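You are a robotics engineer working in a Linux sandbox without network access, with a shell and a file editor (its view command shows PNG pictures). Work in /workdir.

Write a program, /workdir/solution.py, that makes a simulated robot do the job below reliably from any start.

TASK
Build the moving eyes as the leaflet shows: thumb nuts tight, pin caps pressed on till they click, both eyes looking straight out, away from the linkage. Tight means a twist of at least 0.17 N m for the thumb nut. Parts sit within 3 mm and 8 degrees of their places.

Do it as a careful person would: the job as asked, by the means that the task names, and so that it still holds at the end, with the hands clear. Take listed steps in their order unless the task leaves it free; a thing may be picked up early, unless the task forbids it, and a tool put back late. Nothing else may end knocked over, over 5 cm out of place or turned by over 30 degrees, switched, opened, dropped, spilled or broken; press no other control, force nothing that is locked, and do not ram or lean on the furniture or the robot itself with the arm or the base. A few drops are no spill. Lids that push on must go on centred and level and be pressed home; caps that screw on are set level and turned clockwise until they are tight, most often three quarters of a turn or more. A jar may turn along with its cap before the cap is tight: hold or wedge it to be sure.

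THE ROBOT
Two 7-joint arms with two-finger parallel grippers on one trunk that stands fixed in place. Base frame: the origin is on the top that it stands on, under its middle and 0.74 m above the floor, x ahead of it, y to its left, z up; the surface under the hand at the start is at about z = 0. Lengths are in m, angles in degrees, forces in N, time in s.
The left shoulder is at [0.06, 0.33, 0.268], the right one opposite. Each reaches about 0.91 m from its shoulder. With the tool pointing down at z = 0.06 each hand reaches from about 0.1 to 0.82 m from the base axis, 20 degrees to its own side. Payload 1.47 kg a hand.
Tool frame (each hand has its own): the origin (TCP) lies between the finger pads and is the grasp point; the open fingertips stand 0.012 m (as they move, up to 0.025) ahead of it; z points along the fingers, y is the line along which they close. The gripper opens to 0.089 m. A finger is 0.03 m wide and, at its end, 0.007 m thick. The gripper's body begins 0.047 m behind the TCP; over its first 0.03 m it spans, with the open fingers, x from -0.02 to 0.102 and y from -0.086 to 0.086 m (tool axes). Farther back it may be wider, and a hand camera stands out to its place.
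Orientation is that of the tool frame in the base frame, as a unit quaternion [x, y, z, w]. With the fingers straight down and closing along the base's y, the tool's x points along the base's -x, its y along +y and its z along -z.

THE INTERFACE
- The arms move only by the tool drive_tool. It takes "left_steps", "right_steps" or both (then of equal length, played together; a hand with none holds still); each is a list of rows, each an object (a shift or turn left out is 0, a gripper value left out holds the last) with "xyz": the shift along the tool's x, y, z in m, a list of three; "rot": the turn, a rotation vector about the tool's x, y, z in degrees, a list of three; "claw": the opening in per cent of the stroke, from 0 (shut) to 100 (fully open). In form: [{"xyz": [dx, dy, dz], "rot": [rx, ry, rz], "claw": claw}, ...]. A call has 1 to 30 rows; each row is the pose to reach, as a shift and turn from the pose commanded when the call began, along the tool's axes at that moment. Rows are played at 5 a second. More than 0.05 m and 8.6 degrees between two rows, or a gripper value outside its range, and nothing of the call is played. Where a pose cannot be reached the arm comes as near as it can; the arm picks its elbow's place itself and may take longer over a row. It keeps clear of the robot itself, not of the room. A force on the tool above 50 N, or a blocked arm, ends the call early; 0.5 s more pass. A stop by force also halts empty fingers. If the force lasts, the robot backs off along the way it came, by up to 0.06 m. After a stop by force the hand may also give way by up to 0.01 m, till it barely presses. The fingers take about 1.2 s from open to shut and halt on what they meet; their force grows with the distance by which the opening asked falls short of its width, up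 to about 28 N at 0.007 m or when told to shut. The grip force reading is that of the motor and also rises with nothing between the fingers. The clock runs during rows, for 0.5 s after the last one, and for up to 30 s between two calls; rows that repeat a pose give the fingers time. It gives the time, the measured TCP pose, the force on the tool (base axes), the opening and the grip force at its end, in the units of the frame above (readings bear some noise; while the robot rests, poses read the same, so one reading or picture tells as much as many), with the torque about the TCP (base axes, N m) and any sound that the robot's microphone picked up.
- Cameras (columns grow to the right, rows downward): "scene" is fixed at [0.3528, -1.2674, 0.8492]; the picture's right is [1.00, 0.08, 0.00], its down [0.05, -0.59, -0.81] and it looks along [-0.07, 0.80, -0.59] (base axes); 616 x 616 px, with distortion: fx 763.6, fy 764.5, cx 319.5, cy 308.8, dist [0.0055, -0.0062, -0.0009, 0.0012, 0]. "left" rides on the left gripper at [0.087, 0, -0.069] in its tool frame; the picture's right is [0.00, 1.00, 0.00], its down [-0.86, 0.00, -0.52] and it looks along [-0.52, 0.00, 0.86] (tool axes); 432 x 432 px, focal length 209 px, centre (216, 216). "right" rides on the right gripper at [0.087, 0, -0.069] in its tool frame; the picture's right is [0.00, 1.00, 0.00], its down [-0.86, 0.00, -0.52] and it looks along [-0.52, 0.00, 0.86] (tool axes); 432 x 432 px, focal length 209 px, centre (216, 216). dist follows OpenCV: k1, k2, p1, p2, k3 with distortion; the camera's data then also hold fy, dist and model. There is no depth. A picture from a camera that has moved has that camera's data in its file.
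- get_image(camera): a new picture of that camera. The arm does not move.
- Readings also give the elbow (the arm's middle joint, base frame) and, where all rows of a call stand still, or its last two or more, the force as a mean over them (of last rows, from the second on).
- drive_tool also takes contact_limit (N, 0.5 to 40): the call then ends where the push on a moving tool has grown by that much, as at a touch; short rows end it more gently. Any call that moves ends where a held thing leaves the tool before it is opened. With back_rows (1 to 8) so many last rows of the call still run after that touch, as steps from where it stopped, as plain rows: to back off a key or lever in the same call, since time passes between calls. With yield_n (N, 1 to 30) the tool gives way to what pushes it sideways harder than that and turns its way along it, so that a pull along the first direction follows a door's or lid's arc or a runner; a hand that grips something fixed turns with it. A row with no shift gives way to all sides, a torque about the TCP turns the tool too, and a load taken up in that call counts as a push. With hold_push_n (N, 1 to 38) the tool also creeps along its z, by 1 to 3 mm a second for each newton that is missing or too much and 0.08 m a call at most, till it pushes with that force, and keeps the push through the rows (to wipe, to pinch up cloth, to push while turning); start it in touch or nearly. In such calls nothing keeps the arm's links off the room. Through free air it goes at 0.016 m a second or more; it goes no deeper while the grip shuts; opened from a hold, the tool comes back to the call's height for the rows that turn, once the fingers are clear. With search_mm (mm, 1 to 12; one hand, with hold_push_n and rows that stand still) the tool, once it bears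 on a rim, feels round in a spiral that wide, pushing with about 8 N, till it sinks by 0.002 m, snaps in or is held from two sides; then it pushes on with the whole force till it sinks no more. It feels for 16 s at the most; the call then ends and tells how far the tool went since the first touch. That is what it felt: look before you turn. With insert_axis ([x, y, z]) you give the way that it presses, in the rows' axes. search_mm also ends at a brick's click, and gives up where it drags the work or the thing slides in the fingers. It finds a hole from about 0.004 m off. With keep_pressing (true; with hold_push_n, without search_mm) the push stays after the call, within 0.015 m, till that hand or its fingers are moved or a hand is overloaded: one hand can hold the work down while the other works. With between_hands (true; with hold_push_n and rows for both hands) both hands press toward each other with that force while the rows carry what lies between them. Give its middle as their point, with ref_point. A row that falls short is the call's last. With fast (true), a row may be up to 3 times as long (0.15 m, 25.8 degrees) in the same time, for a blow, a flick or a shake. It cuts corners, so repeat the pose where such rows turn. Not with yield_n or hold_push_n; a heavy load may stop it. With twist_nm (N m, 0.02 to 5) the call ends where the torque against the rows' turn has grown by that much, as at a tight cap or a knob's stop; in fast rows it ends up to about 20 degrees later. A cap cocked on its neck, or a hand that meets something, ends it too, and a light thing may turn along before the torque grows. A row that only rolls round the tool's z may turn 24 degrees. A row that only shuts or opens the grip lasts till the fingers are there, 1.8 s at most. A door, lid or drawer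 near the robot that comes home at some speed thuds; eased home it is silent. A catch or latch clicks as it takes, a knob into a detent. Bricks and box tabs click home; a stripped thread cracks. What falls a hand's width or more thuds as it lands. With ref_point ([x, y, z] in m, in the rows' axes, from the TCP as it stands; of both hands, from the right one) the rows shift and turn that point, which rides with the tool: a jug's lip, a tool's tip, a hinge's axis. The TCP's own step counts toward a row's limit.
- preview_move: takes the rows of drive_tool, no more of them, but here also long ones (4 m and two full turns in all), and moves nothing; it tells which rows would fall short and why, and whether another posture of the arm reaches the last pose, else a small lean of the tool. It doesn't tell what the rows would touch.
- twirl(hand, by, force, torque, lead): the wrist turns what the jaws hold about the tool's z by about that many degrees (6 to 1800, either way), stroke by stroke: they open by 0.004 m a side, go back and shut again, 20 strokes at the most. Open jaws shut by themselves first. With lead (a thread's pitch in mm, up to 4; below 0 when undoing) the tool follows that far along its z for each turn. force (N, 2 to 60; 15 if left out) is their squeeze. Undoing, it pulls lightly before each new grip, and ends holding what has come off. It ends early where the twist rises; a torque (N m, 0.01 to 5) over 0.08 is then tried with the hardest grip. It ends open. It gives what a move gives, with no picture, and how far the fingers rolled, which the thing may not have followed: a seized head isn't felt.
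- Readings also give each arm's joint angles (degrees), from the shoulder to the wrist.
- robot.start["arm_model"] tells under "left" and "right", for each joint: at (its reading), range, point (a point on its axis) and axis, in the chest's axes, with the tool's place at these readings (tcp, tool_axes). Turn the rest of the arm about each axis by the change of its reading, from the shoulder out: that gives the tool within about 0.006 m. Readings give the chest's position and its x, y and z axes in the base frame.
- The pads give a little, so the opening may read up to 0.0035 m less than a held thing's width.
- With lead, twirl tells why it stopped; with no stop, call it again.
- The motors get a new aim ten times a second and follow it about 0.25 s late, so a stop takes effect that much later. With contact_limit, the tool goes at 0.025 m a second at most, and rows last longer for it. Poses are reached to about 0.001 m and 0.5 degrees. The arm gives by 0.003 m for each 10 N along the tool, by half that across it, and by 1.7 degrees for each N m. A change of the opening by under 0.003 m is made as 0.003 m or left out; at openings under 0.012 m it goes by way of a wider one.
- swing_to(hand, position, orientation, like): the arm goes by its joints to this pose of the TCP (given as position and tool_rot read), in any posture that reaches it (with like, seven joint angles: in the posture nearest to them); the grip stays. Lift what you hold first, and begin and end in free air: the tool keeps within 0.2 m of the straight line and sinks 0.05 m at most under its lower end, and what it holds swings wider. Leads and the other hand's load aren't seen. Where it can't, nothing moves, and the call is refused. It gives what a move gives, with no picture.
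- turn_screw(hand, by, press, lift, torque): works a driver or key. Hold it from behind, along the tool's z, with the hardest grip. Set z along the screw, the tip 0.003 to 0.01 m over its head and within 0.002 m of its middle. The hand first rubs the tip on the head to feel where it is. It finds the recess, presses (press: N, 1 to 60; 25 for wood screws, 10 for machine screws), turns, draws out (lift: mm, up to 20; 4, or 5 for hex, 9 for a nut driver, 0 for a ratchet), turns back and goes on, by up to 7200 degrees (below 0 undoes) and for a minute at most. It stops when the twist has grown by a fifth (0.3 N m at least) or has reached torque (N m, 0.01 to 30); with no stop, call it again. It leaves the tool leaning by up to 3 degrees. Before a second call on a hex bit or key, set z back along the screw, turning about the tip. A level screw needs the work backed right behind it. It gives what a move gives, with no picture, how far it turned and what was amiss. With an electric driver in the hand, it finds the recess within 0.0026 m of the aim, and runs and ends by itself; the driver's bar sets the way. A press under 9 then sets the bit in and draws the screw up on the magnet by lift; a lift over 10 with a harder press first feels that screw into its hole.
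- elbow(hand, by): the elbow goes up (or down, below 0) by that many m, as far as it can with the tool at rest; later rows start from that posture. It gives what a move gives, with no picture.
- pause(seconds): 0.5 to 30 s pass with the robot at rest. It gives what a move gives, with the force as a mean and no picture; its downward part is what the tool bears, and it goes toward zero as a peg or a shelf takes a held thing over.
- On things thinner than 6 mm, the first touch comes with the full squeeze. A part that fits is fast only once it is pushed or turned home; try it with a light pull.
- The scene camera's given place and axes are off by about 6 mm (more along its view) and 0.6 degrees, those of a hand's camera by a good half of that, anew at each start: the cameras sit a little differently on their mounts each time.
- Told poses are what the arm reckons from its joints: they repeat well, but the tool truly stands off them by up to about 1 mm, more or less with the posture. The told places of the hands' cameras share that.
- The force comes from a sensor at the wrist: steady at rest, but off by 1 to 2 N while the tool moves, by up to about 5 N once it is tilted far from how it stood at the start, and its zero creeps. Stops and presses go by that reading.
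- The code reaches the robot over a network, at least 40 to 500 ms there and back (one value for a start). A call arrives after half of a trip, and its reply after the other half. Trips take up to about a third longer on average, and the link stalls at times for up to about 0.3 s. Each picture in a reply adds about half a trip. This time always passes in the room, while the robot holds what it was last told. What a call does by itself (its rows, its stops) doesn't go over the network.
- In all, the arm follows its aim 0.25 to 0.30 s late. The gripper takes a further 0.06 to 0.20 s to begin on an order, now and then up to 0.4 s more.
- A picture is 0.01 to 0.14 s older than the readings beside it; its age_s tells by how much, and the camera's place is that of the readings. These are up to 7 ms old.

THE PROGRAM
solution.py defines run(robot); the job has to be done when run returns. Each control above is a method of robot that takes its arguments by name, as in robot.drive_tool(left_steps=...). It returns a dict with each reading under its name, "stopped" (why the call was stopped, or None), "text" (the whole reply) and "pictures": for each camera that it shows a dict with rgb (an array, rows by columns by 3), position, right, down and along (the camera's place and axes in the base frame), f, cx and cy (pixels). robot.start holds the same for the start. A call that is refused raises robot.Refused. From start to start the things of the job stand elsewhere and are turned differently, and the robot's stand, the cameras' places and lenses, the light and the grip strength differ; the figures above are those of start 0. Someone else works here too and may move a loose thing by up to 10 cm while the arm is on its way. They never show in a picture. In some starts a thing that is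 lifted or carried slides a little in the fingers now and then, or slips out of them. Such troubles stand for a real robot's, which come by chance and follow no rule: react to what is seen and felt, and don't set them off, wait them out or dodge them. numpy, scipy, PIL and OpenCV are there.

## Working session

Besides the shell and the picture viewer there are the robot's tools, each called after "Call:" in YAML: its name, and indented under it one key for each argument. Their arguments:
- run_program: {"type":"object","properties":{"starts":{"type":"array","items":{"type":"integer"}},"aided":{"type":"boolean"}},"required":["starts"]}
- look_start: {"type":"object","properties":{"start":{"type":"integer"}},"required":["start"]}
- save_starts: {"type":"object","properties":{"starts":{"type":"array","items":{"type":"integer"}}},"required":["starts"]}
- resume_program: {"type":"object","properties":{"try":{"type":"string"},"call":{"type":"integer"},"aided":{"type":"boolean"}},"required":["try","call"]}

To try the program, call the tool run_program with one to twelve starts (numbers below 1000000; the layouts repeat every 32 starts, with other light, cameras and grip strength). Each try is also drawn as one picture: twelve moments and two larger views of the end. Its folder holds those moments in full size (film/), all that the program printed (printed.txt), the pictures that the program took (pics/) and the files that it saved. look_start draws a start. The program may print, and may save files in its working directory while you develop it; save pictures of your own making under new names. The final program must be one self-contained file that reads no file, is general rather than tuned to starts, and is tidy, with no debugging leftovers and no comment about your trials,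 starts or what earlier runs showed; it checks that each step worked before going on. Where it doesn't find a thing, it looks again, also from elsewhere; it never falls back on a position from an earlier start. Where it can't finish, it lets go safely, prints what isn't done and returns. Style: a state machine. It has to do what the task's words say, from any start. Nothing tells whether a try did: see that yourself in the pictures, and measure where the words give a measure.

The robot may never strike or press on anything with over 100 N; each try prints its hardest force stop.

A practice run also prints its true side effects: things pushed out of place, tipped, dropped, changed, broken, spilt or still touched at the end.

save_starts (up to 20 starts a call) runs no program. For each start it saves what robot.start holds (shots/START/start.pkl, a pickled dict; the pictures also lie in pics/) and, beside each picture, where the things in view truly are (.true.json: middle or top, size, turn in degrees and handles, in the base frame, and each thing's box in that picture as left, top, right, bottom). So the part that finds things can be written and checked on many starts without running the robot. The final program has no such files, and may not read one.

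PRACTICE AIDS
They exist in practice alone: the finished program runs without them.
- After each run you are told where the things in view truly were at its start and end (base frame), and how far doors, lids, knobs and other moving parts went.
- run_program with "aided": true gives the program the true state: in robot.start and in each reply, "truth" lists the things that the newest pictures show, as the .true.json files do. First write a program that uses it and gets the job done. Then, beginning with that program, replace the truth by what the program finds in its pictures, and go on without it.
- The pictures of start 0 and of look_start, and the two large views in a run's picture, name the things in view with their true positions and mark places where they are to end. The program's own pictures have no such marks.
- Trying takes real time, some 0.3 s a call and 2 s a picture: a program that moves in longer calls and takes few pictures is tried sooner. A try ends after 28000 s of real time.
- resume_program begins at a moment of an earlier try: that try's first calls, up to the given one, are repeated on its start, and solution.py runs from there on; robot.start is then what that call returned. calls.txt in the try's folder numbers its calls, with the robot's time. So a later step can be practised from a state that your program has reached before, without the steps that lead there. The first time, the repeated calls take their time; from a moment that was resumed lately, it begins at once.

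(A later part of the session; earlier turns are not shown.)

```bash
cd /workdir && sed -n 1,360p src/m_job.py
```

```text
# ---------------------------------------------------------------- the job

TIGHT = 0.25            # N m
THREAD_PITCH = 1.0      # mm
MOST_PRESS = 44.0       # N
TRIES_PER_STEP = 20
LOOKS_PER_SEARCH = 14
PROBES = ((0, 0, 0), (0.8, 0, 0), (-0.8, 0, 0), (0, 0.7, 0), (0, -0.7, 0), (0, 0, 1), (0, 0, -1), (1.6, 0, 0), (-1.6, 0, 0),
          (0.8, 0.7, 0), (-0.8, -0.7, 0), (0.8, -0.7, 0), (-0.8, 0.7, 0))      # mm along and across the fingers, degrees
SLIDES = (*itertools.product((0, -3, 3), (0, 3, 6)), (-6, 0), (6, 0))          # mm along the tool's x and z


class GiveUp(Exception):
    """The job cannot be finished."""


State = enum.Enum("State", "ORIENT FIND_PLATE CALIBRATE REVIEW SURVEY CHOOSE SEARCH APPROACH GRASP SET_DOWN CARRY AIM INSERT "
                           "RUN_DOWN RELEASE PRESS VERIFY TIGHTEN RECOVER HUNT RESCUE RESUME INSPECT RETIRE END")


class Job:
    """The state machine: each state is the method of its name and returns the next state."""

    def __init__(self, robot):
        self.rig = Rig(robot)
        self.mover = Mover(self.rig)
        self.bench = self.planner = self.scout = None
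        self.first_views = []
        self.uncalibrated = list(HANDS)
        self.move = self.in_hand = self.missing = None
        self.slack_nuts = [step.name for step in STEPS if step.kind is NUT]
        self.tries = self.looks = self.insertions = self.presses = 0
        self.nut_gap = NUT.proud
        self.doubtful, self.doubts = False, collections.Counter()

    def run(self):
        state = State.ORIENT
        while state is not State.END:
            try:
                state = getattr(self, state.name.lower())()
            except Trouble as trouble:
                print(f"{self.step.name if self.step else 'end'}, {state.name.lower()}: {trouble}")
                if isinstance(trouble, NoWay) and self.planner:
                    self.planner.failures.append((trouble.hand, trouble.goal))
                self.tries += 1
                state = State.RECOVER if self.tries <= TRIES_PER_STEP + 3 else State.RETIRE
            except GiveUp as reason:
                print(f"Giving up: {reason}.")
                state = State.RETIRE
        undone = [step.name for step in STEPS if self.bench is None or step.name not in self.bench.fitted]
        print("Not done: " + ", ".join(undone) + "." if undone else "The moving eyes are built.")

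    # ------------------------------------------------------------ helpers

    @property
    def step(self):
        """The first step of the leaflet that is not done."""
        return next((step for step in STEPS if self.bench is None or step.name not in self.bench.fitted), None)

    @property
    def hand(self):
        return self.move.hand

    @property
    def tool(self):
        return self.rig.tool(self.hand)

    def held(self):
        """The part in the hand as a list of (shape, pose)."""
        return [] if self.in_hand is None else [(self.move.part.kind.shape, self.tool @ self.in_hand)]

    def hold(self, in_hand):
        """Notes the pose of the part in the tool's frame, or None for an empty hand."""
        self.in_hand = in_hand
        points = [] if in_hand is None else carry(in_hand, self.move.part.kind.shape.edges[::6, :3])
        self.mover.loads[self.hand] = np.reshape(points, (-1, 3))

    def travel(self, hand, goal, *onward):
        self.mover.room, self.mover.clutter = self.bench.room, self.bench.clutter()
        self.mover.travel(hand, goal, *onward)

    def reach_for(self, move):
        """Brings the hand before a part, with the fingers open as far as it needs."""
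        if self.rig.width(move.hand) > move.opening + 3 * MM:
            self.rig.grip(move.hand, move.opening)
        self.travel(move.hand, backed(move.pick, APPROACH), move.pick)
        if self.rig.width(move.hand) < move.opening - 1.5 * MM:
            self.rig.grip(move.hand, move.opening)

    def look_round(self, hand):
        """Takes a picture and learns from it what lies on the table."""
        view = self.rig.look(hand)
        if self.bench.plate is not None and hand not in self.uncalibrated and visible_share(view, self.bench.plate, self.bench.room) > 0.6:
            self.bench.follow_plate([view], self.held())
        shown = self.bench.take_in(view, self.held())
        self.scout.note(view)
        if self.missing:
            self.missing.note(view)
        self.mover.room = self.bench.room
        return view, shown

    def look_from(self, hand, T):
        """Looks round from a pose with the fingers wide open; None if the hand does not get there."""
        try:
            self.travel(hand, T)
        except NoWay:
            return None
        if self.rig.width(hand) < 0.8 * STROKE:
            self.rig.grip(hand, STROKE)
        return self.look_round(hand)[0]

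    def look_at(self, point):
        """Views of a point from up to three sides."""
        options, views = self.scout.close_ups(point), []

        def worth(option):
            hand, T, sight, worth = option
            fresh = min((np.linalg.norm(sight - unit(point - view.eye)) for view in views), default=0.0)
            return worth + min(fresh, 0.9) - 0.3 * apart(self.rig.tool(hand), T)[0]

        for _ in range(9):
            if options and len(views) < 3:
                options.sort(key=worth)
                hand, T, *_ = options.pop()
                views += filter(None, [self.look_from(hand, T)])
        return views

    def explore(self, least=0.0):
        """Looks from the most telling station that a hand gets to; None if there is none."""
        while station := self.scout.next_station(least):
            if view := self.look_from(*station):
                return view
        return None

    def lower(self, goal, limit, pace=3 * MM, via=()):
        """Moves gently toward a pose until it is reached or the push has grown by the limit; tells whether it touched."""
        pace = max(pace, apart(self.tool, goal)[0] / 25)
        rows = self.rig.rows(self.hand, [*via, *between([self.tool, *via][-1], goal, pace), goal])
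        if self.rig.drive(self.hand, rows, contact_limit=limit)["stopped"]:
            self.check_held()
            return True
        if apart(self.tool, goal)[0] > 4 * MM:
            raise NoWay(self.hand, goal)
        return False

    def close_in(self, goal):
        """Brings the open fingers gently round a part."""
        if self.lower(goal, 6) and apart(self.tool, goal)[0] > 2.5 * MM:
            self.planner.failures.append((self.hand, goal))
            raise Trouble("the fingers met something on the way down")

    def rise(self, height):
        self.rig.line(self.hand, raised(self.tool, height))

    def back_off(self, distance):
        self.rig.line(self.hand, backed(self.tool, distance), 0.025, rest=0)

    def holding(self):
        return self.in_hand is not None and self.rig.width(self.hand) > self.move.width - SQUEEZE + 3.5 * MM

    def check_held(self):
        if self.in_hand is not None and not self.holding():
            raise Trouble(f"the {self.move.part.kind.name} is no longer in the hand")

    def squeeze(self):
        """Shuts the fingers on the part; opens them again if what they meet has not its width."""
        self.rig.grip(self.hand, self.move.width - SQUEEZE)
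        width = self.rig.width(self.hand)
        if abs(width - self.move.width + MM) > 3.4 * MM:
            self.let_go(self.tool[:3, 3])
            raise Trouble(f"the fingers shut to {width / MM:.1f} mm")

    def let_go(self, point):
        """Opens the fingers. The part counts as missing near a point until it has been seen again."""
        self.hold(None)
        self.missing = Hunt(self.bench, self.move.part.kind, point)
        self.rig.grip(self.hand, max(self.move.width + RELEASE_OPENING, self.rig.width(self.hand) + 4 * MM))

    def seat(self):
        """The place of the part in the hand, in the base frame."""
        return self.bench.plate @ self.bench.seat(self.step) @ turned(z=self.move.seat_turn)

    def seated_tool(self, turn=0.0):
        """The tool's pose with the held part in its place."""
        seat = self.seat()
        return flat(*seat[:3, 3], yaw_of(seat) + turn) @ inverse(self.in_hand)

    # ------------------------------------------------------------ getting to know the bench

    def orient(self):
        """Finds the plane of the leaflets, and with it the wall, from small steps of both cameras."""
        points = np.zeros((0, 3))
        for roll in (0, 70, 70, 70):
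            for hand in HANDS:
                start = self.rig.tool(hand)
                if roll:
                    start = start @ turned(z=-roll * np.sign(self.rig.robot.start[hand + "_joint angles"][6]))
                    start = pose(self.first_views[3 * HANDS.index(hand)].tool[:3, 3], start[:3, :3])
                    self.rig.line(hand, start)
                back = unit((self.rig.arms[hand].shoulder - start[:3, 3]) * [1, 1, 0])
                views = [self.rig.look(hand)]
                for k in (1, 2):
                    self.rig.line(hand, pose(k * (0.022 * back + 0.015 * UP)) @ start)
                    views.append(self.rig.look(hand))
                points = np.vstack([points, corner_points(views)])
                self.first_views += views
            floor, count = leaning_plane(points, np.arange(-200, 20, 0.5), 5 * MM)
            if count >= 25:
                break
        else:
            raise GiveUp("the leaflet is not to be seen")
        self.first_views = self.first_views[2::3]
        self.lay_out(floor, None)
        return State.FIND_PLATE

    def lay_out(self, floor, plate):
        """Starts the picture of the bench afresh from the first views."""
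        tints = {hand: table_tint([view for view in self.first_views if view.hand == hand], floor) for hand in HANDS}
        self.bench = Bench(floor, tints, [np.zeros(3)] + [arm.shoulder for arm in self.rig.arms.values()])
        self.bench.plate, self.mover.room = plate, self.bench.room
        self.planner, self.scout = Planner(self.mover, self.bench), Scout(self.mover, self.bench)

    def find_plate(self):
        """Looks for the plate, in the first pictures and then from elsewhere."""
        views = self.first_views if self.bench.plate is None else []
        looks = itertools.chain(views, (self.explore() for _ in range(LOOKS_PER_SEARCH)))
        found = (find_plate(view, self.bench.room, self.bench.fitted.values()) for view in looks if view)
        self.bench.plate = next((T for T in found if T is not None), None)
        if self.bench.plate is None:
            raise GiveUp("the plate is not to be seen")
        for view in views:
            self.bench.take_in(view)
        return State.CALIBRATE if self.uncalibrated else State.CHOOSE

    def calibrate(self):
        """Learns how a hand's camera sits on its mount by looking at the plate from several sides."""
        hand, centre = self.uncalibrated[0], self.bench.plate[:3, 3]
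        arm, views = self.rig.arms[hand], []
        radius, bearing = arm.polar(centre)
        middle = flat(*arm.shoulder[:2], 0, bearing) @ flat(np.clip(radius, 0.3, 0.62))
        rolls = np.array([45, 135, 225, 315])[::1 if self.rig.joints(hand)[6] > 0 else -1]
        for roll, (ahead, aside, height) in zip(rolls, ((-0.03, 0.07, 0.23), (0.03, 0, 0.14), (-0.03, -0.07, 0.21), (0.03, 0, 0.13))):
            for shift, turn, lift in itertools.product((0, 0.06, 0.12), (0, 25, -25), (0, 0.06)):
                T = middle @ flat(yaw=roll + turn) @ downward(ahead + shift, aside, height + lift)
                if self.planner.comfort(hand, T, STROKE, self.bench.clutter(), 0.03) > 0.3:
                    with contextlib.suppress(NoWay):
                        self.travel(hand, T)
                        views.append(self.look_round(hand)[0])
                        break
        views = [view for view in views if visible_share(view, self.bench.plate, self.bench.room) > 0.5]
        if len(views) >= 2:
            mount, plate, support = calibrate(views, self.bench.plate, self.bench.room)
            if support < 0.7 - 0.05 * self.tries:
                self.tries += 1
                if self.tries > 5:
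                    raise GiveUp("the plate does not look as it should")
                return State.FIND_PLATE
            self.rig.mounts[hand], self.bench.plate = mount, plate
            self.first_views += views
        self.uncalibrated.remove(hand)
        return State.CALIBRATE if self.uncalibrated else State.REVIEW

    def review(self):
        """Goes through the pictures taken so far once more, now that the cameras' mounts are known."""
        for view in self.first_views:
            view.mount = self.rig.mounts[view.hand]
        self.lay_out(foot_line(self.first_views, self.bench.tints, self.bench.floor), self.bench.plate)
        for view in self.first_views:
            self.bench.take_in(view)
            self.scout.note(view)
        return State.SURVEY

    def survey(self):
        """Looks over the table until little of it is unseen."""
        return State.SURVEY if self.explore(least=5.0) else State.CHOOSE

    # ------------------------------------------------------------ fetching a part

    def choose(self):
        """Picks a part, a hand and a grasp for the next step."""
        if self.tries > TRIES_PER_STEP:
            raise GiveUp("too many tries have failed")
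        if self.missing:
            return State.HUNT
        if self.doubtful:
            return State.INSPECT
        if self.step is None:
            return State.RETIRE
        if self.slack_nuts and all(name in self.bench.fitted for name in self.slack_nuts):
            return State.TIGHTEN
        self.move = self.planner.choose(self.step)
        return State.APPROACH if self.move else State.SEARCH

    def search(self):
        """Looks again from elsewhere for a part that is missing or seems out of reach."""
        self.looks += 1
        seen = [part for part in self.bench.loose if part.kind is self.step.kind]
        for part in seen:
            self.scout.doubt(part.pose[:3, 3], 0.08)
        if self.looks == LOOKS_PER_SEARCH // 2 and not seen:
            self.missing = Hunt(self.bench, self.step.kind, self.bench.plate[:3, 3])
        elif self.looks > LOOKS_PER_SEARCH or not self.explore():
            raise GiveUp(f"no {self.step.kind.name} was found within reach")
        return State.CHOOSE

    def sight(self, view, part, least):
        """Measures the part to be taken from near by; returns by what distance and angle it differs from the plan."""
        planned, kind = self.move.part.pose, part.kind
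        T, support = seek(view, kind, part.pose, self.bench.assembly())
        if part not in self.bench.loose or support < least:
            self.bench.loose = [known for known in self.bench.loose if known is not part]
            self.scout.doubt(planned[:3, 3], 0.12)
            raise Trouble(f"the {kind.name} is not where it was")
        part.pose = flat(*T[:3, 3], yaw_of(planned) + kind.askew(T, planned))
        self.move.part = part
        return apart(part.pose, planned)

    def approach(self):
        """Goes over the part and makes sure that it still lies there."""
        move, part, kind = self.move, self.move.part, self.move.part.kind
        self.reach_for(move)
        view, shown = self.look_round(self.hand)
        seen = next((seen for seen in shown if seen.kind is kind and apart(seen.pose, part.pose)[0] < 0.02), part)
        distance, angle = self.sight(view, seen, 0.5)
        if distance > 0.012 or angle > 12 or self.planner.at_table(move) < min(0.3, 0.5 * move.score):
            self.tries += 0.5
            return State.CHOOSE
        return State.GRASP

    def grasp(self):
        """Goes down around the part, shuts the fingers and lifts it."""
        move, kind = self.move, self.move.part.kind
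        self.rig.line(self.hand, backed(move.pick, (kind.height + 0.012) / -move.pick[2, 2]))
        self.close_in(move.pick)
        if self.sight(self.rig.look(self.hand), move.part, 0.4)[0] > 2.5 * MM:
            self.close_in(move.pick)
        self.bench.loose.remove(move.part)
        self.squeeze()
        in_hand = inverse(self.tool) @ move.part.pose @ flat(move.hold * MM) @ turned(z=move.skew) @ flat(-move.hold * MM)
        if not kind.round:
            in_hand[:3, :3] = inverse(move.grasp)[:3, :3]
        in_hand[1, 3] = 0.0
        self.hold(in_hand)
        self.insertions = self.presses = self.rig.clicks = 0
        self.back_off(APPROACH)
        return State.CARRY if move.spot is None else State.SET_DOWN

    def set_down(self):
        """Leaves the part on a free spot of the table."""
        move, goal = self.move, self.move.spot @ inverse(self.in_hand)
        self.travel(self.hand, raised(goal, 0.04), goal)
        self.lower(raised(goal, -2 * MM), 4, 2 * MM)
        self.let_go(move.spot[:3, 3])
        if isinstance(move, Move):
            self.missing = None
            self.bench.note(Part(move.part.kind, move.spot, 0.6, 0.3))
        clear = backed(self.tool, 0.025)
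        self.rig.follow(self.hand, [clear, *between(clear, raised(clear, 0.05))])
```

```bash
cd /workdir && sed -n 361,700p src/m_job.py
```

```text
        self.look_round(self.hand)
        self.tries += 1
        return State.CHOOSE

    # ------------------------------------------------------------ fitting it

    def measure(self):
        """Takes a picture and measures the held part, the plate and the parts that bear the place."""
        self.check_held()
        view, kind = self.rig.look(self.hand), self.move.part.kind
        guess, spin = self.tool @ self.in_hand, 0.01 if kind.like is ANY_TURN else 2 if kind.round else 0.6
        fits = [fit([view], kind.shape, guess, spread(1.2, 0.6, 0.5, 0.3, 0.3, spin), frame=self.tool)]
        for x, z in SLIDES:
            slid = self.tool @ flat(x * MM, 0, z * MM) @ self.in_hand
            T, support = fit([view], kind.shape, slid, spread(2, 0.6, 2, 0.3, 3, spin), frame=self.tool)
            if T[2, 3] < guess[2, 3] + 1.5 * MM:
                fits.append((T, support / (1.12 if self.insertions else 1.4)))
        T, support = max(fits, key=lambda result: result[1])
        if support > 0.3:
            self.hold(inverse(self.tool) @ T)
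        if not self.bench.follow_plate([view], self.held()):
            raise Trouble("the plate is not where it was")
        for name in {name for name, _, _ in self.step.points} - {"plate"}:
            self.bench.follow_part(name, [view], self.held())

    def carry(self):
        """Takes the part over the plate, a little aside so that the camera sees its place."""
        goal = self.seated_tool()
        lift = max(self.bench.top() + 0.016 - self.seat()[2, 3], (self.step.kind.entry + 16) * MM)
        beside = [raised(goal, lift) @ flat(y=side * 0.026) for side in (1, -1, 0)]
        comforts = [self.planner.comfort(self.hand, T, self.rig.width(self.hand), [], 1.0e-3) for T in beside]
        self.travel(self.hand, beside[int(np.argmax(np.minimum(comforts, [0.5, 0.5, 0.1])))],
                    *self.planner.work(self.hand, goal, self.step.kind))
        self.measure()
        return State.CARRY if apart(self.seated_tool(), goal)[0] > 0.015 else State.AIM

    def aim(self):
        """Brings the part just over its pins and lines it up with them."""
        hover = raised(self.seated_tool(), (self.step.kind.entry + 4) * MM)
        over = raised(hover, self.tool[2, 3] - hover[2, 3])
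        self.rig.follow(self.hand, between(self.tool, over, 0.02) + between(over, hover, 0.02))
        self.measure()
        self.rig.line(self.hand, raised(self.seated_tool(), (self.step.kind.entry + 2) * MM))
        return State.INSERT

    def probe(self):
        """Tries a long part lightly at places round the aim until it goes in; returns the pose to go down to, or None.

        A part that touches early has slid down in the fingers, along the line of sight, where the camera tells it least.
        """
        entry = self.step.kind.entry * MM
        for x, y, yaw in PROBES:
            goal = flat(*carry(flat(yaw=yaw_of(self.tool)), (x * MM, y * MM, 0))) @ self.seated_tool(yaw)
            over, inside = raised(goal, entry + 2 * MM), raised(goal, entry - 3.5 * MM)
            if not self.lower(inside, 3, 0.45 * MM, via=[raised(self.tool, max(0.0, over[2, 3] - self.tool[2, 3])), over]):
                return goal
            early = self.tool[2, 3] - goal[2, 3] - entry
            if early > 1.8 * MM:
                sight = self.in_hand[:3, 3] - self.rig.mounts[self.hand][:3, 3]
                self.hold(pose(sight * early / -(self.tool[2, :3] @ sight)) @ self.in_hand)
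                break
        return None

    def insert(self):
        """Lowers the part; where it bears on a rim, feels for the hole."""
        kind = self.step.kind
        goal = raised(self.seated_tool(), kind.proud * MM) if kind.round else self.probe()
        if goal is not None:
            self.lower(raised(goal, -3 * MM), 5, 1.5 * MM)
            if kind is NUT or (kind.round and self.tool[2, 3] - goal[2, 3] > 2 * MM):
                self.rig.drive(self.hand, [{}] * 5, hold_push_n=8 if kind is NUT else 12, search_mm=3, insert_axis=(-self.tool[2, :3]).tolist())
            elif self.tool[2, 3] - goal[2, 3] > 2 * MM:
                self.lower(raised(goal, -3 * MM), 10, MM)
            if self.tool[2, 3] - goal[2, 3] < (0.4 if kind is NUT else 2.2) * MM:
                self.nut_gap = NUT.proud
                return State.RUN_DOWN if kind is NUT else State.RELEASE
        self.insertions += 1
        self.rise(self.seated_tool()[2, 3] + (kind.entry + 12) * MM - self.tool[2, 3])
        if self.insertions >= 3:
            raise Trouble(f"the {kind.name} does not go down")
        return State.CARRY

    def stroke_length(self):
        return self.planner.stroke(self.hand, self.tool, self.rig.joints(self.hand))[1]

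    def stroke(self, degrees):
        """Turns the nut between the fingers by one stroke and rolls the open hand back; tells whether it is tight."""
        start = self.tool
        stopped = self.rig.call("twirl", hand=self.hand, by=degrees, lead=THREAD_PITCH, torque=TIGHT)["stopped"] or ""
        if stopped and "torque asked" not in stopped:
            raise Trouble(f"the nut does not turn as it should: {stopped}")
        back = wrap(yaw_of(self.tool) - yaw_of(start) + 90) - 90
        count = max(1, math.ceil(abs(back) / 22))
        self.rig.drive(self.hand, [{"rot": [0, 0, back * k / count]} for k in range(1, count + 1)])
        return bool(stopped)

    def run_down(self):
        """Turns the nut down until it nearly touches the strap, which would tip under a single tight nut.

        The gap is reckoned from the turns, as long as the pictures roughly agree.
        """
        self.hold(None)
        self.missing = Hunt(self.bench, NUT, self.tool[:3, 3])
        length = self.stroke_length()
        for _ in range(40):
            degrees = min(length, 360 * (self.nut_gap - 0.4) / THREAD_PITCH)
            if self.nut_gap < 0.7 or self.stroke(degrees):
                return State.RELEASE
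            self.nut_gap -= THREAD_PITCH * degrees / 360
            view = self.rig.look(self.hand)
            self.bench.follow_plate([view])
            T, support = fit([view], NUT.shape, raised(self.seat(), self.nut_gap * MM), spread(0.5, 0.5, 3, 0.3, 0.3, 0.01))
            if support < 0.3:
                raise Trouble("the nut is not on its stud")
            seen = (T[2, 3] - self.seat()[2, 3]) / MM
            self.nut_gap = np.clip(self.nut_gap, seen - 2.2, seen + 1.2)
        raise Trouble("the nut does not go down its stud")

    def release(self):
        """Opens the fingers and lifts them off the part."""
        kind = self.step.kind
        self.let_go(self.tool[:3, 3])
        self.rise(0.016 if kind is CAP else 0.05)
        return State.PRESS if kind is CAP else State.VERIFY

    def press(self):
        """Presses the cap with the shut fingertips, keeping them over the pin, until it clicks."""
        if self.rig.clicks:
            self.rise(0.04)
            return State.VERIFY
        if self.move.lean or self.presses:
            self.go_over(self.step)
        top, lean = raised(self.seat(), CAP.height)[:3, 3], self.move.lean
        goal = downward(*top, yaw_of(self.tool) + 180) @ turned(y=lean) @ flat(0.014 * np.sign(lean), 0, -finger_reach(0))
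        self.rig.line(self.hand, raised(goal, 0.012))
        self.rig.grip(self.hand, 0.0)
        idle = self.rig.force(self.hand)
        self.lower(raised(goal, -2 * MM), 4)
        anchor, pushed = self.tool[:3, 3], np.zeros(3)
        while not self.rig.clicks and (self.rig.force(self.hand) - idle)[2] < MOST_PRESS - 5 and pushed[2] > -0.026:
            step = (anchor - self.tool[:3, 3]) * [1, 1, 0] - 1.5 * MM * UP
            pushed += step
            if self.rig.drive(self.hand, [{"xyz": (step @ self.tool[:3, :3]).tolist()}])["stopped"]:
                break
        depth = self.tool[2, 3] - goal[2, 3]
        self.rig.drive(self.hand, [{"xyz": (k * -pushed / 3 @ self.tool[:3, :3]).tolist()} for k in (1, 2, 3)])
        self.rise(0.04)
        self.presses += 1
        if self.rig.clicks or (self.presses > 2 and abs(depth) < 1.5 * MM):
            return State.VERIFY
        self.planner.failures.append((self.hand, self.move.pick))
        if abs(depth) > 4 * MM or self.presses > 2:
            raise Trouble("the cap did not click")
        return State.PRESS

    def verify(self):
        """Looks whether the part sits in its place."""
        step, view = self.step, self.rig.look(self.hand)
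        if not self.bench.follow_plate([view]):
            raise Trouble("the plate is not where it was")
        T = self.bench.seen_in_place(step, [view], 0.3 if step.kind is CAP else 0.48)
        if T is None:
            raise Trouble(f"the {step.kind.name} is not seen in its place")
        return self.accept(T)

    def accept(self, T):
        """Enters the part of the step as fitted, at the pose at which it was seen."""
        step, T = self.step, inverse(self.bench.plate) @ T
        self.bench.fitted[step.name] = Part(step.kind, flat(*T[:2, 3], step.z * MM, yaw_of(T)))
        self.missing, self.tries, self.looks = None, 0, 0
        self.doubtful |= self.step is None
        self.planner.failures.clear()
        print(f"The {step.name} is in its place.")
        return State.CHOOSE

    def go_over(self, step):
        """Brings an open hand over a nut or cap that is on its pin; returns the tool's pose for gripping it in its place."""
        part = Part(step.kind, self.bench.plate @ self.bench.seat(step))
        moves = []
        for leans in LEANS[:2]:
            for move in itertools.starmap(Move, itertools.product([0.0], [part], HANDS, [0], range(0, 360, 30), leans)):
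                way = np.dot(apart(self.rig.tool(move.hand), move.pick), (0.3, 0.001))
                moves.append(dataclasses.replace(move, score=self.planner.at_seat(move, part.pose) * (1 - way)))
            self.move = max(moves, key=lambda move: move.score)
            if self.move.score > 0.02:
                break
        self.travel(self.hand, raised(self.move.pick, 0.035), *self.planner.work(self.hand, self.move.pick, step.kind))
        self.rig.grip(self.hand, self.move.opening)
        if not self.bench.follow_plate([self.rig.look(self.hand)]):
            raise Trouble("the plate is not to be seen")
        goal = self.bench.plate @ self.bench.seat(step) @ self.move.grasp
        if apart(goal, self.move.pick)[0] > 0.01:
            raise Trouble("the plate is not where it was")
        return goal

    def tighten(self):
        """Takes hold of a nut that has been run down and turns it until it is tight."""
        name = self.slack_nuts[-1]
        goal = self.go_over(next(step for step in STEPS if step.name == name))
        self.rig.line(self.hand, raised(goal, 0.02))
        self.close_in(raised(goal, 0.5 * MM))
        length = self.stroke_length()
        if not any(self.stroke(length) for _ in range(1800 // length)):
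            raise Trouble(f"the {name} does not get tight")
        self.rise(0.035)
        self.slack_nuts.remove(name)
        print(f"The {name} is tight.")
        return State.CHOOSE

    # ------------------------------------------------------------ troubles and the end

    def recover(self):
        """Gets the hand clear after a trouble and takes stock."""
        if self.bench is None:
            raise GiveUp("the arms do not move")
        if self.uncalibrated:
            return State.FIND_PLATE if self.bench.plate is None else State.CALIBRATE
        if self.move is None:
            return State.CHOOSE
        self.doubtful |= bool(self.bench.fitted) and (self.in_hand is not None or self.missing is not None)
        if self.holding():
            with contextlib.suppress(NoWay):
                self.rise(max(0.0, self.bench.top() + 0.016 - (self.tool @ self.in_hand)[2, 3]))
            spots = [*self.planner.free_spots([self.hand], self.tool[:3, 3]), self.move.part.pose[:3, 3]]
            moves = [self.planner.set_down(dataclasses.replace(self.move, score=1.0), spot, yaw)
                     for spot in spots for yaw in range(0, 360, 45)]
            self.move = max(moves, key=lambda move: move.score)
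            if self.move.score <= 0:
                raise GiveUp("there is no free spot on the table")
            return State.SET_DOWN
        if self.in_hand is not None:
            self.let_go(self.tool[:3, 3])
            self.scout.doubt(self.tool[:3, 3], 0.15)
        if self.tool[2, 3] < 0.11:
            with contextlib.suppress(NoWay):
                self.back_off(min(0.13 - self.tool[2, 3], APPROACH))
        self.look_round(self.hand)
        return State.CHOOSE

    def hunt(self):
        """Examines one place after another for a missing part, and looks farther afield when none is left."""
        hunt, seat = self.missing, self.bench.plate @ self.bench.seat(self.step)
        point = hunt.next_place()
        if point is not None and len(views := self.look_at(point)) > 1:
            hunt.examine(views, point)
            if np.linalg.norm(seat[:2, 3] - point[:2]) < 0.06:
                T = self.bench.seen_in_place(self.step, views, 0.52, hunt.kind.proud)
                hunt.found = hunt.found if T is None else Part(hunt.kind, T, 1.0)
        if not hunt.sure():
            if hunt.hopeless() or (point is None and not self.explore()):
                self.missing = None
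            return State.CHOOSE
        part, seat = hunt.found, self.bench.plate @ self.bench.seat(self.step)
        self.bench.clear(part)
        if tilt_of(part.pose) < 10 and abs(part.pose[2, 3]) < 4 * MM:
            self.bench.note(Part(part.kind, flat(*part.pose[:2, 3], 0, yaw_of(part.pose)), part.merit, 0.25))
            self.missing = None
            return State.CHOOSE
        if apart(part.pose, seat)[0] > (part.kind.proud + 2) * MM or max(tilt_of(part.pose), abs(part.kind.askew(part.pose, seat))) > 6:
            return State.RESCUE
        return State.RESUME if part.kind.proud else self.accept(part.pose)

    def rescue(self):
        """Takes a part that has fallen over or onto the plate, to stand it up on the table."""
        part = self.missing.found
        self.missing = Hunt(self.bench, part.kind, part.pose[:3, 3])
        move = plan_rescue(self.planner, part)
        if move is None:
            self.tries += 4
            raise Trouble(f"the fallen {part.kind.name} cannot be taken hold of")
        self.move = move
        self.reach_for(move)
        self.rig.line(self.hand, backed(move.pick, 0.04))
        self.close_in(move.pick)
        self.squeeze()
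        self.hold(inverse(self.tool) @ part.pose)
        if self.lower(raised(backed(self.tool, 0.01), 0.03), 12, 2 * MM):
            self.let_go(part.pose[:3, 3])
            self.planner.failures.append((self.hand, move.pick))
            raise Trouble(f"the fallen {part.kind.name} is caught")
        return State.SET_DOWN

    def resume(self):
        """Goes back to a nut or cap that is on its pin but may not be home."""
        height = self.missing.found.pose[2, 3] - self.step.z * MM
        self.missing = Hunt(self.bench, self.step.kind, self.missing.found.pose[:3, 3])
        if self.step.kind is CAP:
            self.presses, self.rig.clicks = max(self.presses, 1), 0
            return State.PRESS
        goal = self.go_over(self.step)
        self.nut_gap = np.clip(self.nut_gap, height / MM - 1.5, height / MM + 1.2)
        self.rig.line(self.hand, raised(goal, 0.02))
        self.close_in(raised(goal, max(height, 0.5 * MM)))
        return State.RUN_DOWN

    def inspect(self):
        """Looks the assembly over from several sides; a part that is not in its place counts as missing."""
        centre = self.bench.plate[:3, 3]
        views = self.look_at(centre + UP * 0.03)
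        if not views or not self.bench.follow_plate(views):
            self.scout.doubt(centre, 0.2)
            self.tries += 3
            return State.FIND_PLATE
        self.doubtful = False
        for step in self.bench.uncovered():
            if self.doubts[step] < 2 and self.bench.seen_in_place(step, views, 0.4) is None:
                print(f"The {step.name} is no longer seen in its place.")
                self.doubts[step] += 1
                self.missing = Hunt(self.bench, step.kind, (self.bench.plate @ self.bench.fitted.pop(step.name).pose)[:3, 3])
                self.doubtful = True
                break
        return State.CHOOSE

    def retire(self):
        """Lets go of what is still held, on whatever lies under it, and lifts the hands clear of the work."""
        if self.in_hand is not None:
            with contextlib.suppress(Trouble):
                self.lower(raised(self.tool, -self.tool[2, 3]), 4)
            with contextlib.suppress(Trouble):
                self.let_go(self.tool[:3, 3])
                self.back_off(APPROACH)
        for hand in HANDS if self.bench else ():
            with contextlib.suppress(Trouble):
                self.mover.park(hand)
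        return State.END


def run(robot):
    Job(robot).run()
```

```bash
cd /workdir && cat src/k_bench.py src/ka_stray.py
```

```text
# ---------------------------------------------------------------- what is known of the bench

class Relief:
    """How high unknown things may stand on the table, carved down by each picture. It serves as a shape."""
    STEP = 0.01

    def __init__(self, floor, feet):
        self.cells = table_grid(self.STEP, -0.2, 0.95, -0.85, 0.85)
        self.levels = np.arange(0, 0.235, self.STEP)
        self.corners = np.array([self.cells[0, 0], self.cells[-1, -1] + UP * self.levels[-1]])
        self.bare = np.zeros(self.cells.shape[:2], bool)
        self.clear = np.zeros((len(self.levels),) + self.bare.shape, bool)
        self.clear[0] = carry(inverse(floor), self.cells)[..., 1] > -0.015
        for foot in feet:
            self.clear[0] |= np.linalg.norm(self.cells[..., :2] - foot[:2], axis=2) < 0.095
        self.field = None

    def carve(self, view, table, known):
        """Clears the space through which the view sees the table or things of known shape."""
        unknown = grown(~grown(table | known, 1), 1)
        passed = grown(~grown(unknown, 6), 6)
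        pixels = view.project(self.cells)
        self.bare |= view.inside(pixels) & (view.sample(table.astype(np.uint8), pixels) > 0)
        for clear, z in zip(self.clear, self.levels):
            pixels = view.project(self.cells + UP * z)
            clear |= view.inside(pixels) & (view.sample(passed.astype(np.uint8), pixels) > 0)
        self.field = None

    def distance(self, points):
        """How far each point lies from anything unknown."""
        if self.field is None:
            free = np.logical_or.accumulate(self.clear, axis=0)
            self.field = (ndimage.distance_transform_edt(np.pad(free, ((0, 6), (0, 0), (0, 0)), constant_values=True)) - 0.7) * self.STEP
        return ndimage.map_coordinates(self.field, ((points - self.cells[0, 0]) / self.STEP).T[::-1], order=1, mode="nearest")


class Bench:
    """The leaflets, the plate, the parts fitted to it and those that lie loose."""

    def __init__(self, floor, tints, feet):
        self.floor, self.tints = floor, tints
        self.relief = Relief(floor, feet)
        self.along = np.arange(-1.5, 1.5, 4 * MM)
        self.gaps = np.zeros((8, len(self.along)), bool)
        self.room = self.fixtures()
        self.plate = None
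        self.fitted = {}
        self.loose = []

    def fixtures(self):
        """The wall, the pole's foot and the leaflets; these stand wherever the table was not seen through their plane."""
        labels, _ = ndimage.label(self.gaps.sum(0) < 2)
        runs = [self.along[window] / MM for window, in ndimage.find_objects(labels)]
        boards = [board_shape(run[0] - 3, run[-1] + 3) for run in runs if run[-1] - run[0] > 100]
        return [(shape, self.floor) for shape in boards + [wall_shape()]] + [POLE_FOOT]

    def assembly(self, but=None):
        """The plate and the fitted parts as (shape, pose)s."""
        if self.plate is None:
            return []
        return [(PLATE, self.plate)] + [(part.kind.shape, self.plate @ part.pose)
                                        for name, part in self.fitted.items() if name != but]

    def top(self):
        """The height of the plate with what is fitted to it."""
        return max(carry(T, shape.corners)[:, 2].max() for shape, T in self.assembly())

    def around(self, but=None):
        """All that stands on the table but the leaflets and the assembly."""
        return [(self.relief, np.eye(4))] + [(part.kind.shape, part.pose) for part in self.loose if part is not but]

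    def clutter(self):
        """All that a hand has to pass over, with a block for the assembly."""
        block = [] if self.plate is None else [(Shape([box(-113, 113, -87, 87, 0, self.top() / MM)]), self.plate)]
        return self.around() + block

    def seat(self, step):
        """A step's place in the plate's frame, as the parts that bear it were last seen."""
        frames = [self.fitted[name].pose if name in self.fitted else np.eye(4) for name, _, _ in step.points]
        points = np.array([carry(T, (x * MM, y * MM, 0))[:2] for T, (_, x, y) in zip(frames, step.points)])
        dx, dy = points[-1] - points[0]
        yaw = math.degrees(math.atan2(dy, dx)) if len(points) > 1 else yaw_of(frames[0])
        return flat(*points.mean(0), step.z * MM, yaw + step.turn)

    def take_in(self, view, held=()):
        """Updates the loose parts, the relief and the leaflets' ends from a view; returns the parts that it shows."""
        known = np.any([np.zeros_like(view.blocked)] + [view.cover(*thing, 4) for thing in self.assembly()], axis=0)
        blocked = np.any([view.blocked] + [view.cover(*thing, 6) for thing in held], axis=0)
        scene = Scene(view, self.tints[view.hand], self.floor, known | blocked)
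        for part in list(self.loose):
            cover = view.cover(part.kind.shape, part.pose)
            if cover.sum() > 60 and scene.table[cover].mean() > 0.5:
                self.loose.remove(part)
        shown = [recognise(scene, *patch) for patch in scene.patches()]
        shown = [self.note(part) for part in shown if part and part.merit > 0.36 and part.range < 0.62]
        for part in self.loose:
            known |= view.cover(part.kind.shape, part.pose, 3)
        self.relief.carve(view, scene.table, known & ~blocked)
        heights = np.linspace(0.015, 0.12, len(self.gaps))[:, None]
        plane = np.dstack(np.broadcast_arrays(self.along, heights / math.tan(math.radians(BOARD_LEAN)), heights))
        pixels = view.project(carry(self.floor, plane))
        self.gaps |= view.inside(pixels) & (view.sample(scene.table.astype(np.uint8), pixels) > 0)
        self.room = self.fixtures()
        return shown

    def note(self, seen):
        """Enters a sighting, unless a better one of that spot is known; returns the entry that stands."""
        rivals = [part for part in self.loose if part.kind.shape.distance(
            carry(inverse(part.pose), [seen.pose[:3, 3] + UP * 4 * MM]))[0] < 0.008 or apart(part.pose, seen.pose)[0] < 0.018]
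        best = max(rivals, key=lambda part: part.trust, default=None)
        if best and best.trust > seen.trust and not (seen.merit > 0.5 and seen.range < 0.26):
            return best
        self.loose = [part for part in self.loose if part not in rivals] + [seen]
        return seen

    def clear(self, part):
        """Forgets whatever else was thought to stand where a part has been found."""
        middle = carry(part.pose, part.kind.middle)
        self.loose = [known for known in self.loose if known.kind is not part.kind or np.linalg.norm(known.pose[:3, 3] - middle) > 0.025]
        self.relief.clear[0] |= part.kind.shape.distance(carry(inverse(part.pose), self.relief.cells.reshape(-1, 3) + UP * middle[2])
                                                         ).reshape(self.relief.bare.shape) < 0.015
        self.relief.field = None

    def follow_plate(self, views, held=()):
        """Measures the plate anew, also where it has been moved; tells whether it was seen."""
        for moved in (False, True):
            guess = find_plate(views[-1], [*self.room, *held], self.fitted.values()) if moved else self.plate
            if guess is None:
                break
            guess = flat(*guess[:2, 3], 0, yaw_of(guess))
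            others = [*self.room, *held, *((part.kind.shape, guess @ part.pose) for part in self.fitted.values())]
            T, _ = sweep(views, PLATE, guess, 4 * MM, MM, (-1, 0, 1), others)
            T, support = fit(views, PLATE, T, spread(3, 3, 0.7, 0.15, 0.15, 2), others)
            if support > 0.5:
                self.plate = T
                return True
        return False

    def seen_in_place(self, step, views, least, proud=0.0):
        """The pose of a step's part if the views show such a share of its edges in its place, or up to so many mm over it."""
        kind, seat, others = step.kind, self.plate @ self.seat(step), self.assembly(but=step.name)
        sigma = spread(1.5, 1.5, 0.3 + proud, 0.3, 0.3, 0.01 if kind.like is ANY_TURN else 4)
        fits = [fit(views, kind.shape, raised(seat, height * MM), sigma, others) for height in np.arange(0, proud + 1, 2)]
        T, support = max(fits, key=lambda result: result[1])
        if kind is EYE:
            view = max(views, key=lambda view: unit(carry(inverse(T), view.eye))[0])
            if abs(kind.askew(toward_iris(view, T, others), seat)) > 45 and unit(carry(inverse(T), view.eye))[0] > 0.2:
                return None
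        return T if support > least and apart(T, seat)[0] < (2.8 + proud) * MM and abs(kind.askew(T, seat)) < 7 else None

    def uncovered(self):
        """The steps whose parts are fitted and not held down by another."""
        def covers(over, part):
            edges = carry(inverse(over.pose) @ raised(part.pose, 3 * MM), part.kind.shape.edges[:, :3])
            return over.pose[2, 3] > part.pose[2, 3] and over.kind.shape.distance(edges).min() < 0

        return [step for step in STEPS if step.name in self.fitted
                and not any(covers(over, self.fitted[step.name]) for over in self.fitted.values())]

    def follow_part(self, name, views, held=()):
        """Measures a fitted part anew, within the play that it has; returns the share of its edges found."""
        part = self.fitted[name]
        others = [*self.assembly(but=name), *held]
        sigma = spread(0.8, 0.8, 0.01, 0.01, 0.01, 0.01 if part.kind.like is ANY_TURN else 3)
        T, support = fit(views, part.kind.shape, self.plate @ part.pose, sigma, others)
        if support > 0.4:
            part.pose = inverse(self.plate) @ T
        return support


# ---------------------------------------------------------------- parts that lie anyhow

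VOXEL = 1.5 * MM


def surfaces(view, things):
    """Per pixel, the depth of the nearest known surface and the number of its face; the table is face 0."""
    rays = view.rays(pixel_grid(view))
    depth, faces, count = view.eye[2] / np.maximum(-rays[..., 2], 1e-3), np.zeros(rays.shape[:2], int), 1
    for shape, T in things:
        for solid in shape.solids:
            where = view.cover(Shape([solid]), T, 1)
            speed = rays[where] @ T[:3, :3] @ solid.planes[:, :3].T + 1e-12
            when = (solid.planes[:, 3] - solid.planes[:, :3] @ carry(inverse(T), view.eye)) / speed
            entries = np.where(speed < 0, when, 0)
            hit = entries.max(1) < np.minimum(np.where(speed > 0, when, np.inf).min(1), depth[where])
            where[where] = hit
            depth[where], faces[where] = entries.max(1)[hit], count + entries.argmax(1)[hit] * isinstance(solid, Prism)
            count += len(solid.planes)
    return depth, faces


class Clues:
    """What a view tells of a missing part, per pixel: 1 where it seems to lie, -1 where it does not, else 0."""

    def __init__(self, view, kind, tint, things):
        self.view = view
        self.depth, faces = surfaces(view, things)
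        labels = np.where(view.blocked, faces.max() + 1, faces)
        present, labels, areas = np.unique(labels, return_inverse=True, return_counts=True)
        labels = labels.reshape(faces.shape)
        usual = np.array([ndimage.median(view.colour[..., k], labels, range(len(present))) for k in range(3)]).T
        odd = view.colour - usual[labels]
        size = 2 * min(round(1.5 * kind.width * MM * view.f / view.eye[2]) + 6, 70) + 1
        odd -= (cv2.medianBlur(np.clip(odd * 80 + 128, 0, 255).astype(np.uint8), size) - 127.5) / 80
        tints = view.colour[..., 1:] - tint
        tints /= np.maximum(np.linalg.norm(tints, axis=2, keepdims=True) / 0.3, 1)
        alike = paint_misfit(kind, np.dstack([np.minimum(odd[..., 0], 0.4), tints])) < 0.06
        stands_out = np.linalg.norm(odd * [1, 1.6, 1.6], axis=2) > 0.15
        seam = ndimage.maximum_filter(faces, 3) != ndimage.minimum_filter(faces, 3)
        unsure = alike & (seam | (areas[labels] < 2500)) & (np.linalg.norm(usual[labels][..., 1:] - view.colour[..., 1:], axis=2) < 0.1)
        self.map = np.where(alike & stands_out, np.where(unsure, 0.3, 1), np.where(unsure | stands_out, -0.3, -1)).astype(np.float32)
        self.map[view.blocked] = 0

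    def at(self, points):
        """The clue for each point of a grid in space; 0 where it is hidden."""
        local = carry(inverse(self.view.camera), points)
        pixels = self.view.pixels(local)
        seen = self.view.inside(pixels) & (local[..., 2] < self.view.sample(self.depth.astype(np.float32), pixels) + 2 * MM)
        return self.view.sample(self.map, pixels) * seen


@functools.lru_cache(maxsize=None)
def skin(kind):
    """Points a little under the surface of a part's painted body, about its middle."""
    low, high = kind.shape.corners.min(0), kind.shape.corners.max(0)
    points = np.random.default_rng(0).uniform(low, high, (30000, 3))
    points = points[points[:, 0] < 8 * MM] if kind is MOTOR else points
    return points[abs(kind.shape.distance(points) + 1.2 * MM) < 0.4 * MM][:120] - kind.middle


def attitudes(kind):
    """Rotation matrices for all the ways in which a part may lie."""
    if kind.round:
        angles = [(yaw, tilt, spin) for tilt in range(0, 181, 15) for spin in (range(0, 360, 45) if len(kind.like) == 1 else (0,))
                  for yaw in np.linspace(0, 360, max(1, round(24 * math.sin(math.radians(tilt)))), endpoint=False)]
        return Rotation.from_euler("ZYZ", angles, degrees=True).as_matrix()
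    angles = itertools.product(range(0, 360 // len(kind.like), 10), range(-45, 46, 9), range(0, 360, 30))
    return Rotation.from_euler("ZYX", list(angles), degrees=True).as_matrix()


def nestle(volume, origin, kind, start):
    """Shifts the part, in each of its attitudes, to where it best fills a volume of clues; returns poses and scores."""
    axes = attitudes(kind)
    offsets = (skin(kind) @ axes.transpose(0, 2, 1) / VOXEL).astype(np.float32)
    places = np.tile((start - origin) / VOXEL, (len(axes), 1))

    def filled(places):
        index = np.clip(np.rint(places[:, None] + offsets).astype(int), 0, np.array(volume.shape) - 1)
        return volume[index[..., 0], index[..., 1], index[..., 2]].mean(1)

    scores = filled(places)
    for length, way in itertools.product((4, 4, 2, 2, 1, 1, 0.5), np.vstack([np.eye(3), -np.eye(3)])):
        tried = filled(places + length * way)
        places[tried > scores] += length * way
        scores = np.maximum(scores, tried)
    return [pose(origin + place * VOXEL, R) @ pose(-kind.middle) for place, R in zip(places, axes)], scores


def agreement(views, shape, T, things, reach):
    """The length of a shape's edges that the views show within so many pixels, less half of the rest."""
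    total = 0.0
    for view in views:
        samples = visible_edges(view, shape, T, things)
        if len(samples):
            offsets, clear, _, _, weights = match_edges(view, samples, T, reach)
            total += weights @ (1.5 * clear * np.exp(-(offsets / (0.8 * reach)) ** 2) - 0.5)
    return total


def look_alikes(kind, T):
    """The poses that have much the same outline as this one."""
    spins = range(0, 360, 10 if kind.round and len(kind.like) == 1 else 180)
    return [T @ pose(kind.middle) @ turned(x=flip) @ turned(z=spin) @ pose(-kind.middle) for flip in (0, 180) for spin in spins]


def locate(clues, kind, point, things):
    """The part near a point that best explains views from several sides, in whatever pose; or None."""
    origin, views = point * [1, 1, 0] - [0.09, 0.09, 3 * VOXEL], [clue.view for clue in clues]
    grid = origin + np.moveaxis(np.mgrid[:120, :120, :68], 0, -1) * VOXEL
    things = [(shape, T) for shape, T in things if shape.distance(carry(inverse(T), [point]))[0] < 0.2]
    votes = np.array([clue.at(grid) for clue in clues])
    volume = (votes.mean(0) + votes.min(0)) / 2
    for shape, T in things:
        volume[volume > -0.5] -= 2 * (shape.distance(carry(inverse(T), grid[volume > -0.5])) < -MM)
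    volume = ndimage.gaussian_filter(np.where(grid[..., 2] < 0, -1, np.maximum(volume, -1)), 0.7)
    dense, found = ndimage.gaussian_filter(np.maximum(volume, -0.3), 0.25 * kind.width * MM / VOXEL), []

    def best_fit(poses, count):
        poses = sorted(poses, key=lambda T: -agreement(views, kind.shape, T, things, 3))[:count]
        fits = [fit(views, kind.shape, T, spread(3, 3, 3, 8, 8, 8), things) for T in poses]
        return max(fits, key=lambda result: agreement(views, kind.shape, result[0], things, 1.5))

    for _ in range(3):
        near = np.linalg.norm(grid - grid[np.unravel_index(dense.argmax(), dense.shape)], axis=-1) < 1.6 * kind.radius
        if dense.max() < 0.05 or not (volume[near] > 0.2).any():
            break
        dense[near] = -1
        poses, scores = nestle(volume, origin, kind, grid[near & (volume > 0.2)].mean(0))
        order = np.argsort(-scores)[:1500 if kind is EYE else 150]
        T, _ = best_fit([poses[k] for k in order if scores[k] > scores.max() - 0.2], 14)
        T, support = best_fit(look_alikes(kind, T), 4)
        if kind in (STRAP, SPACER, LINK) and tilt_of(T) > 90:
            T = T @ flat(z=kind.height) @ turned(x=180)
        points = carry(T, skin(kind) + kind.middle)
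        filled = ndimage.map_coordinates(volume, ((points - origin) / VOXEL).T, order=1, mode="nearest").mean()
        sunk = np.min([points[:, 2], *(shape.distance(carry(inverse(U), points)) for shape, U in things)], axis=0) < -MM
        found.append(Part(kind, T, support * (0.6 + 0.4 * filled) * (1 - 3 * sunk.mean())))
    return max(found, key=lambda part: part.merit, default=None)


class Hunt:
    """The search for a part that fell or is not among those that stand upright on the table."""

    def __init__(self, bench, kind, origin):
        self.bench, self.kind, self.origin = bench, kind, origin * [1, 1, 0]
        self.sound = [part.pose for part in bench.loose if part.kind is kind]
        self.places = [(0.05, self.origin)]
        self.places += [(0.08, carry(bench.plate, (x, 0, 0))) for x in (-0.055, 0.055)]
        self.examined = []
        self.found, self.rounds = None, 0

    def known(self):
        """All that is not the missing part, as (shape, pose)s."""
        loose = [part for part in self.bench.loose
                 if part.kind is not self.kind or any(apart(part.pose, T)[0] < 0.01 for T in self.sound)]
        return self.bench.room + self.bench.assembly() + [(part.kind.shape, part.pose) for part in loose]

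    def note(self, view):
        """Enters the patches on the table that have the part's paint and size."""
        hidden = np.any([view.blocked] + [view.cover(*thing, 3) for thing in self.known()], axis=0)
        scene = Scene(view, self.bench.tints[view.hand], self.bench.floor, hidden)
        for mask, points in scene.patches():
            size = np.ptp(points, axis=0).max() / self.kind.radius
            if paint_misfit(self.kind, scene.contrast[mask].mean(0)) < 0.075 and 1 < size < 4.5:
                self.places.append((0.0, points.mean(0)))

    def next_place(self):
        """The likeliest place that has not been examined, within a range that grows from round to round; or None."""
        self.rounds += 1
        options = [(doubt + np.linalg.norm(point - self.origin), point) for doubt, point in self.places
                   if all(np.linalg.norm(point - done) > 0.04 for done in self.examined)]
        cost, point = min(options, key=lambda option: option[0], default=(np.inf, None))
        if cost > 0.2 + 0.06 * self.rounds:
            return None
        self.examined.append(point)
        return point

    def examine(self, views, point):
        """Looks for the part near a point in views from several sides, and keeps the best find."""
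        things = self.known()
        part = locate([Clues(view, self.kind, self.bench.tints[view.hand], things) for view in views], self.kind, point, things)
        if part and part.merit > (self.found.merit if self.found else 0.33):
            self.found = part

    def sure(self):
        """Whether the best find will do; the longer nothing better turns up, the less it takes."""
        return self.found is not None and self.found.merit > 0.53 - 0.015 * self.rounds

    def hopeless(self):
        """Whether to stop; with another such part at hand, the job can go on sooner."""
        return self.rounds >= (8 if self.sound else 25)
```

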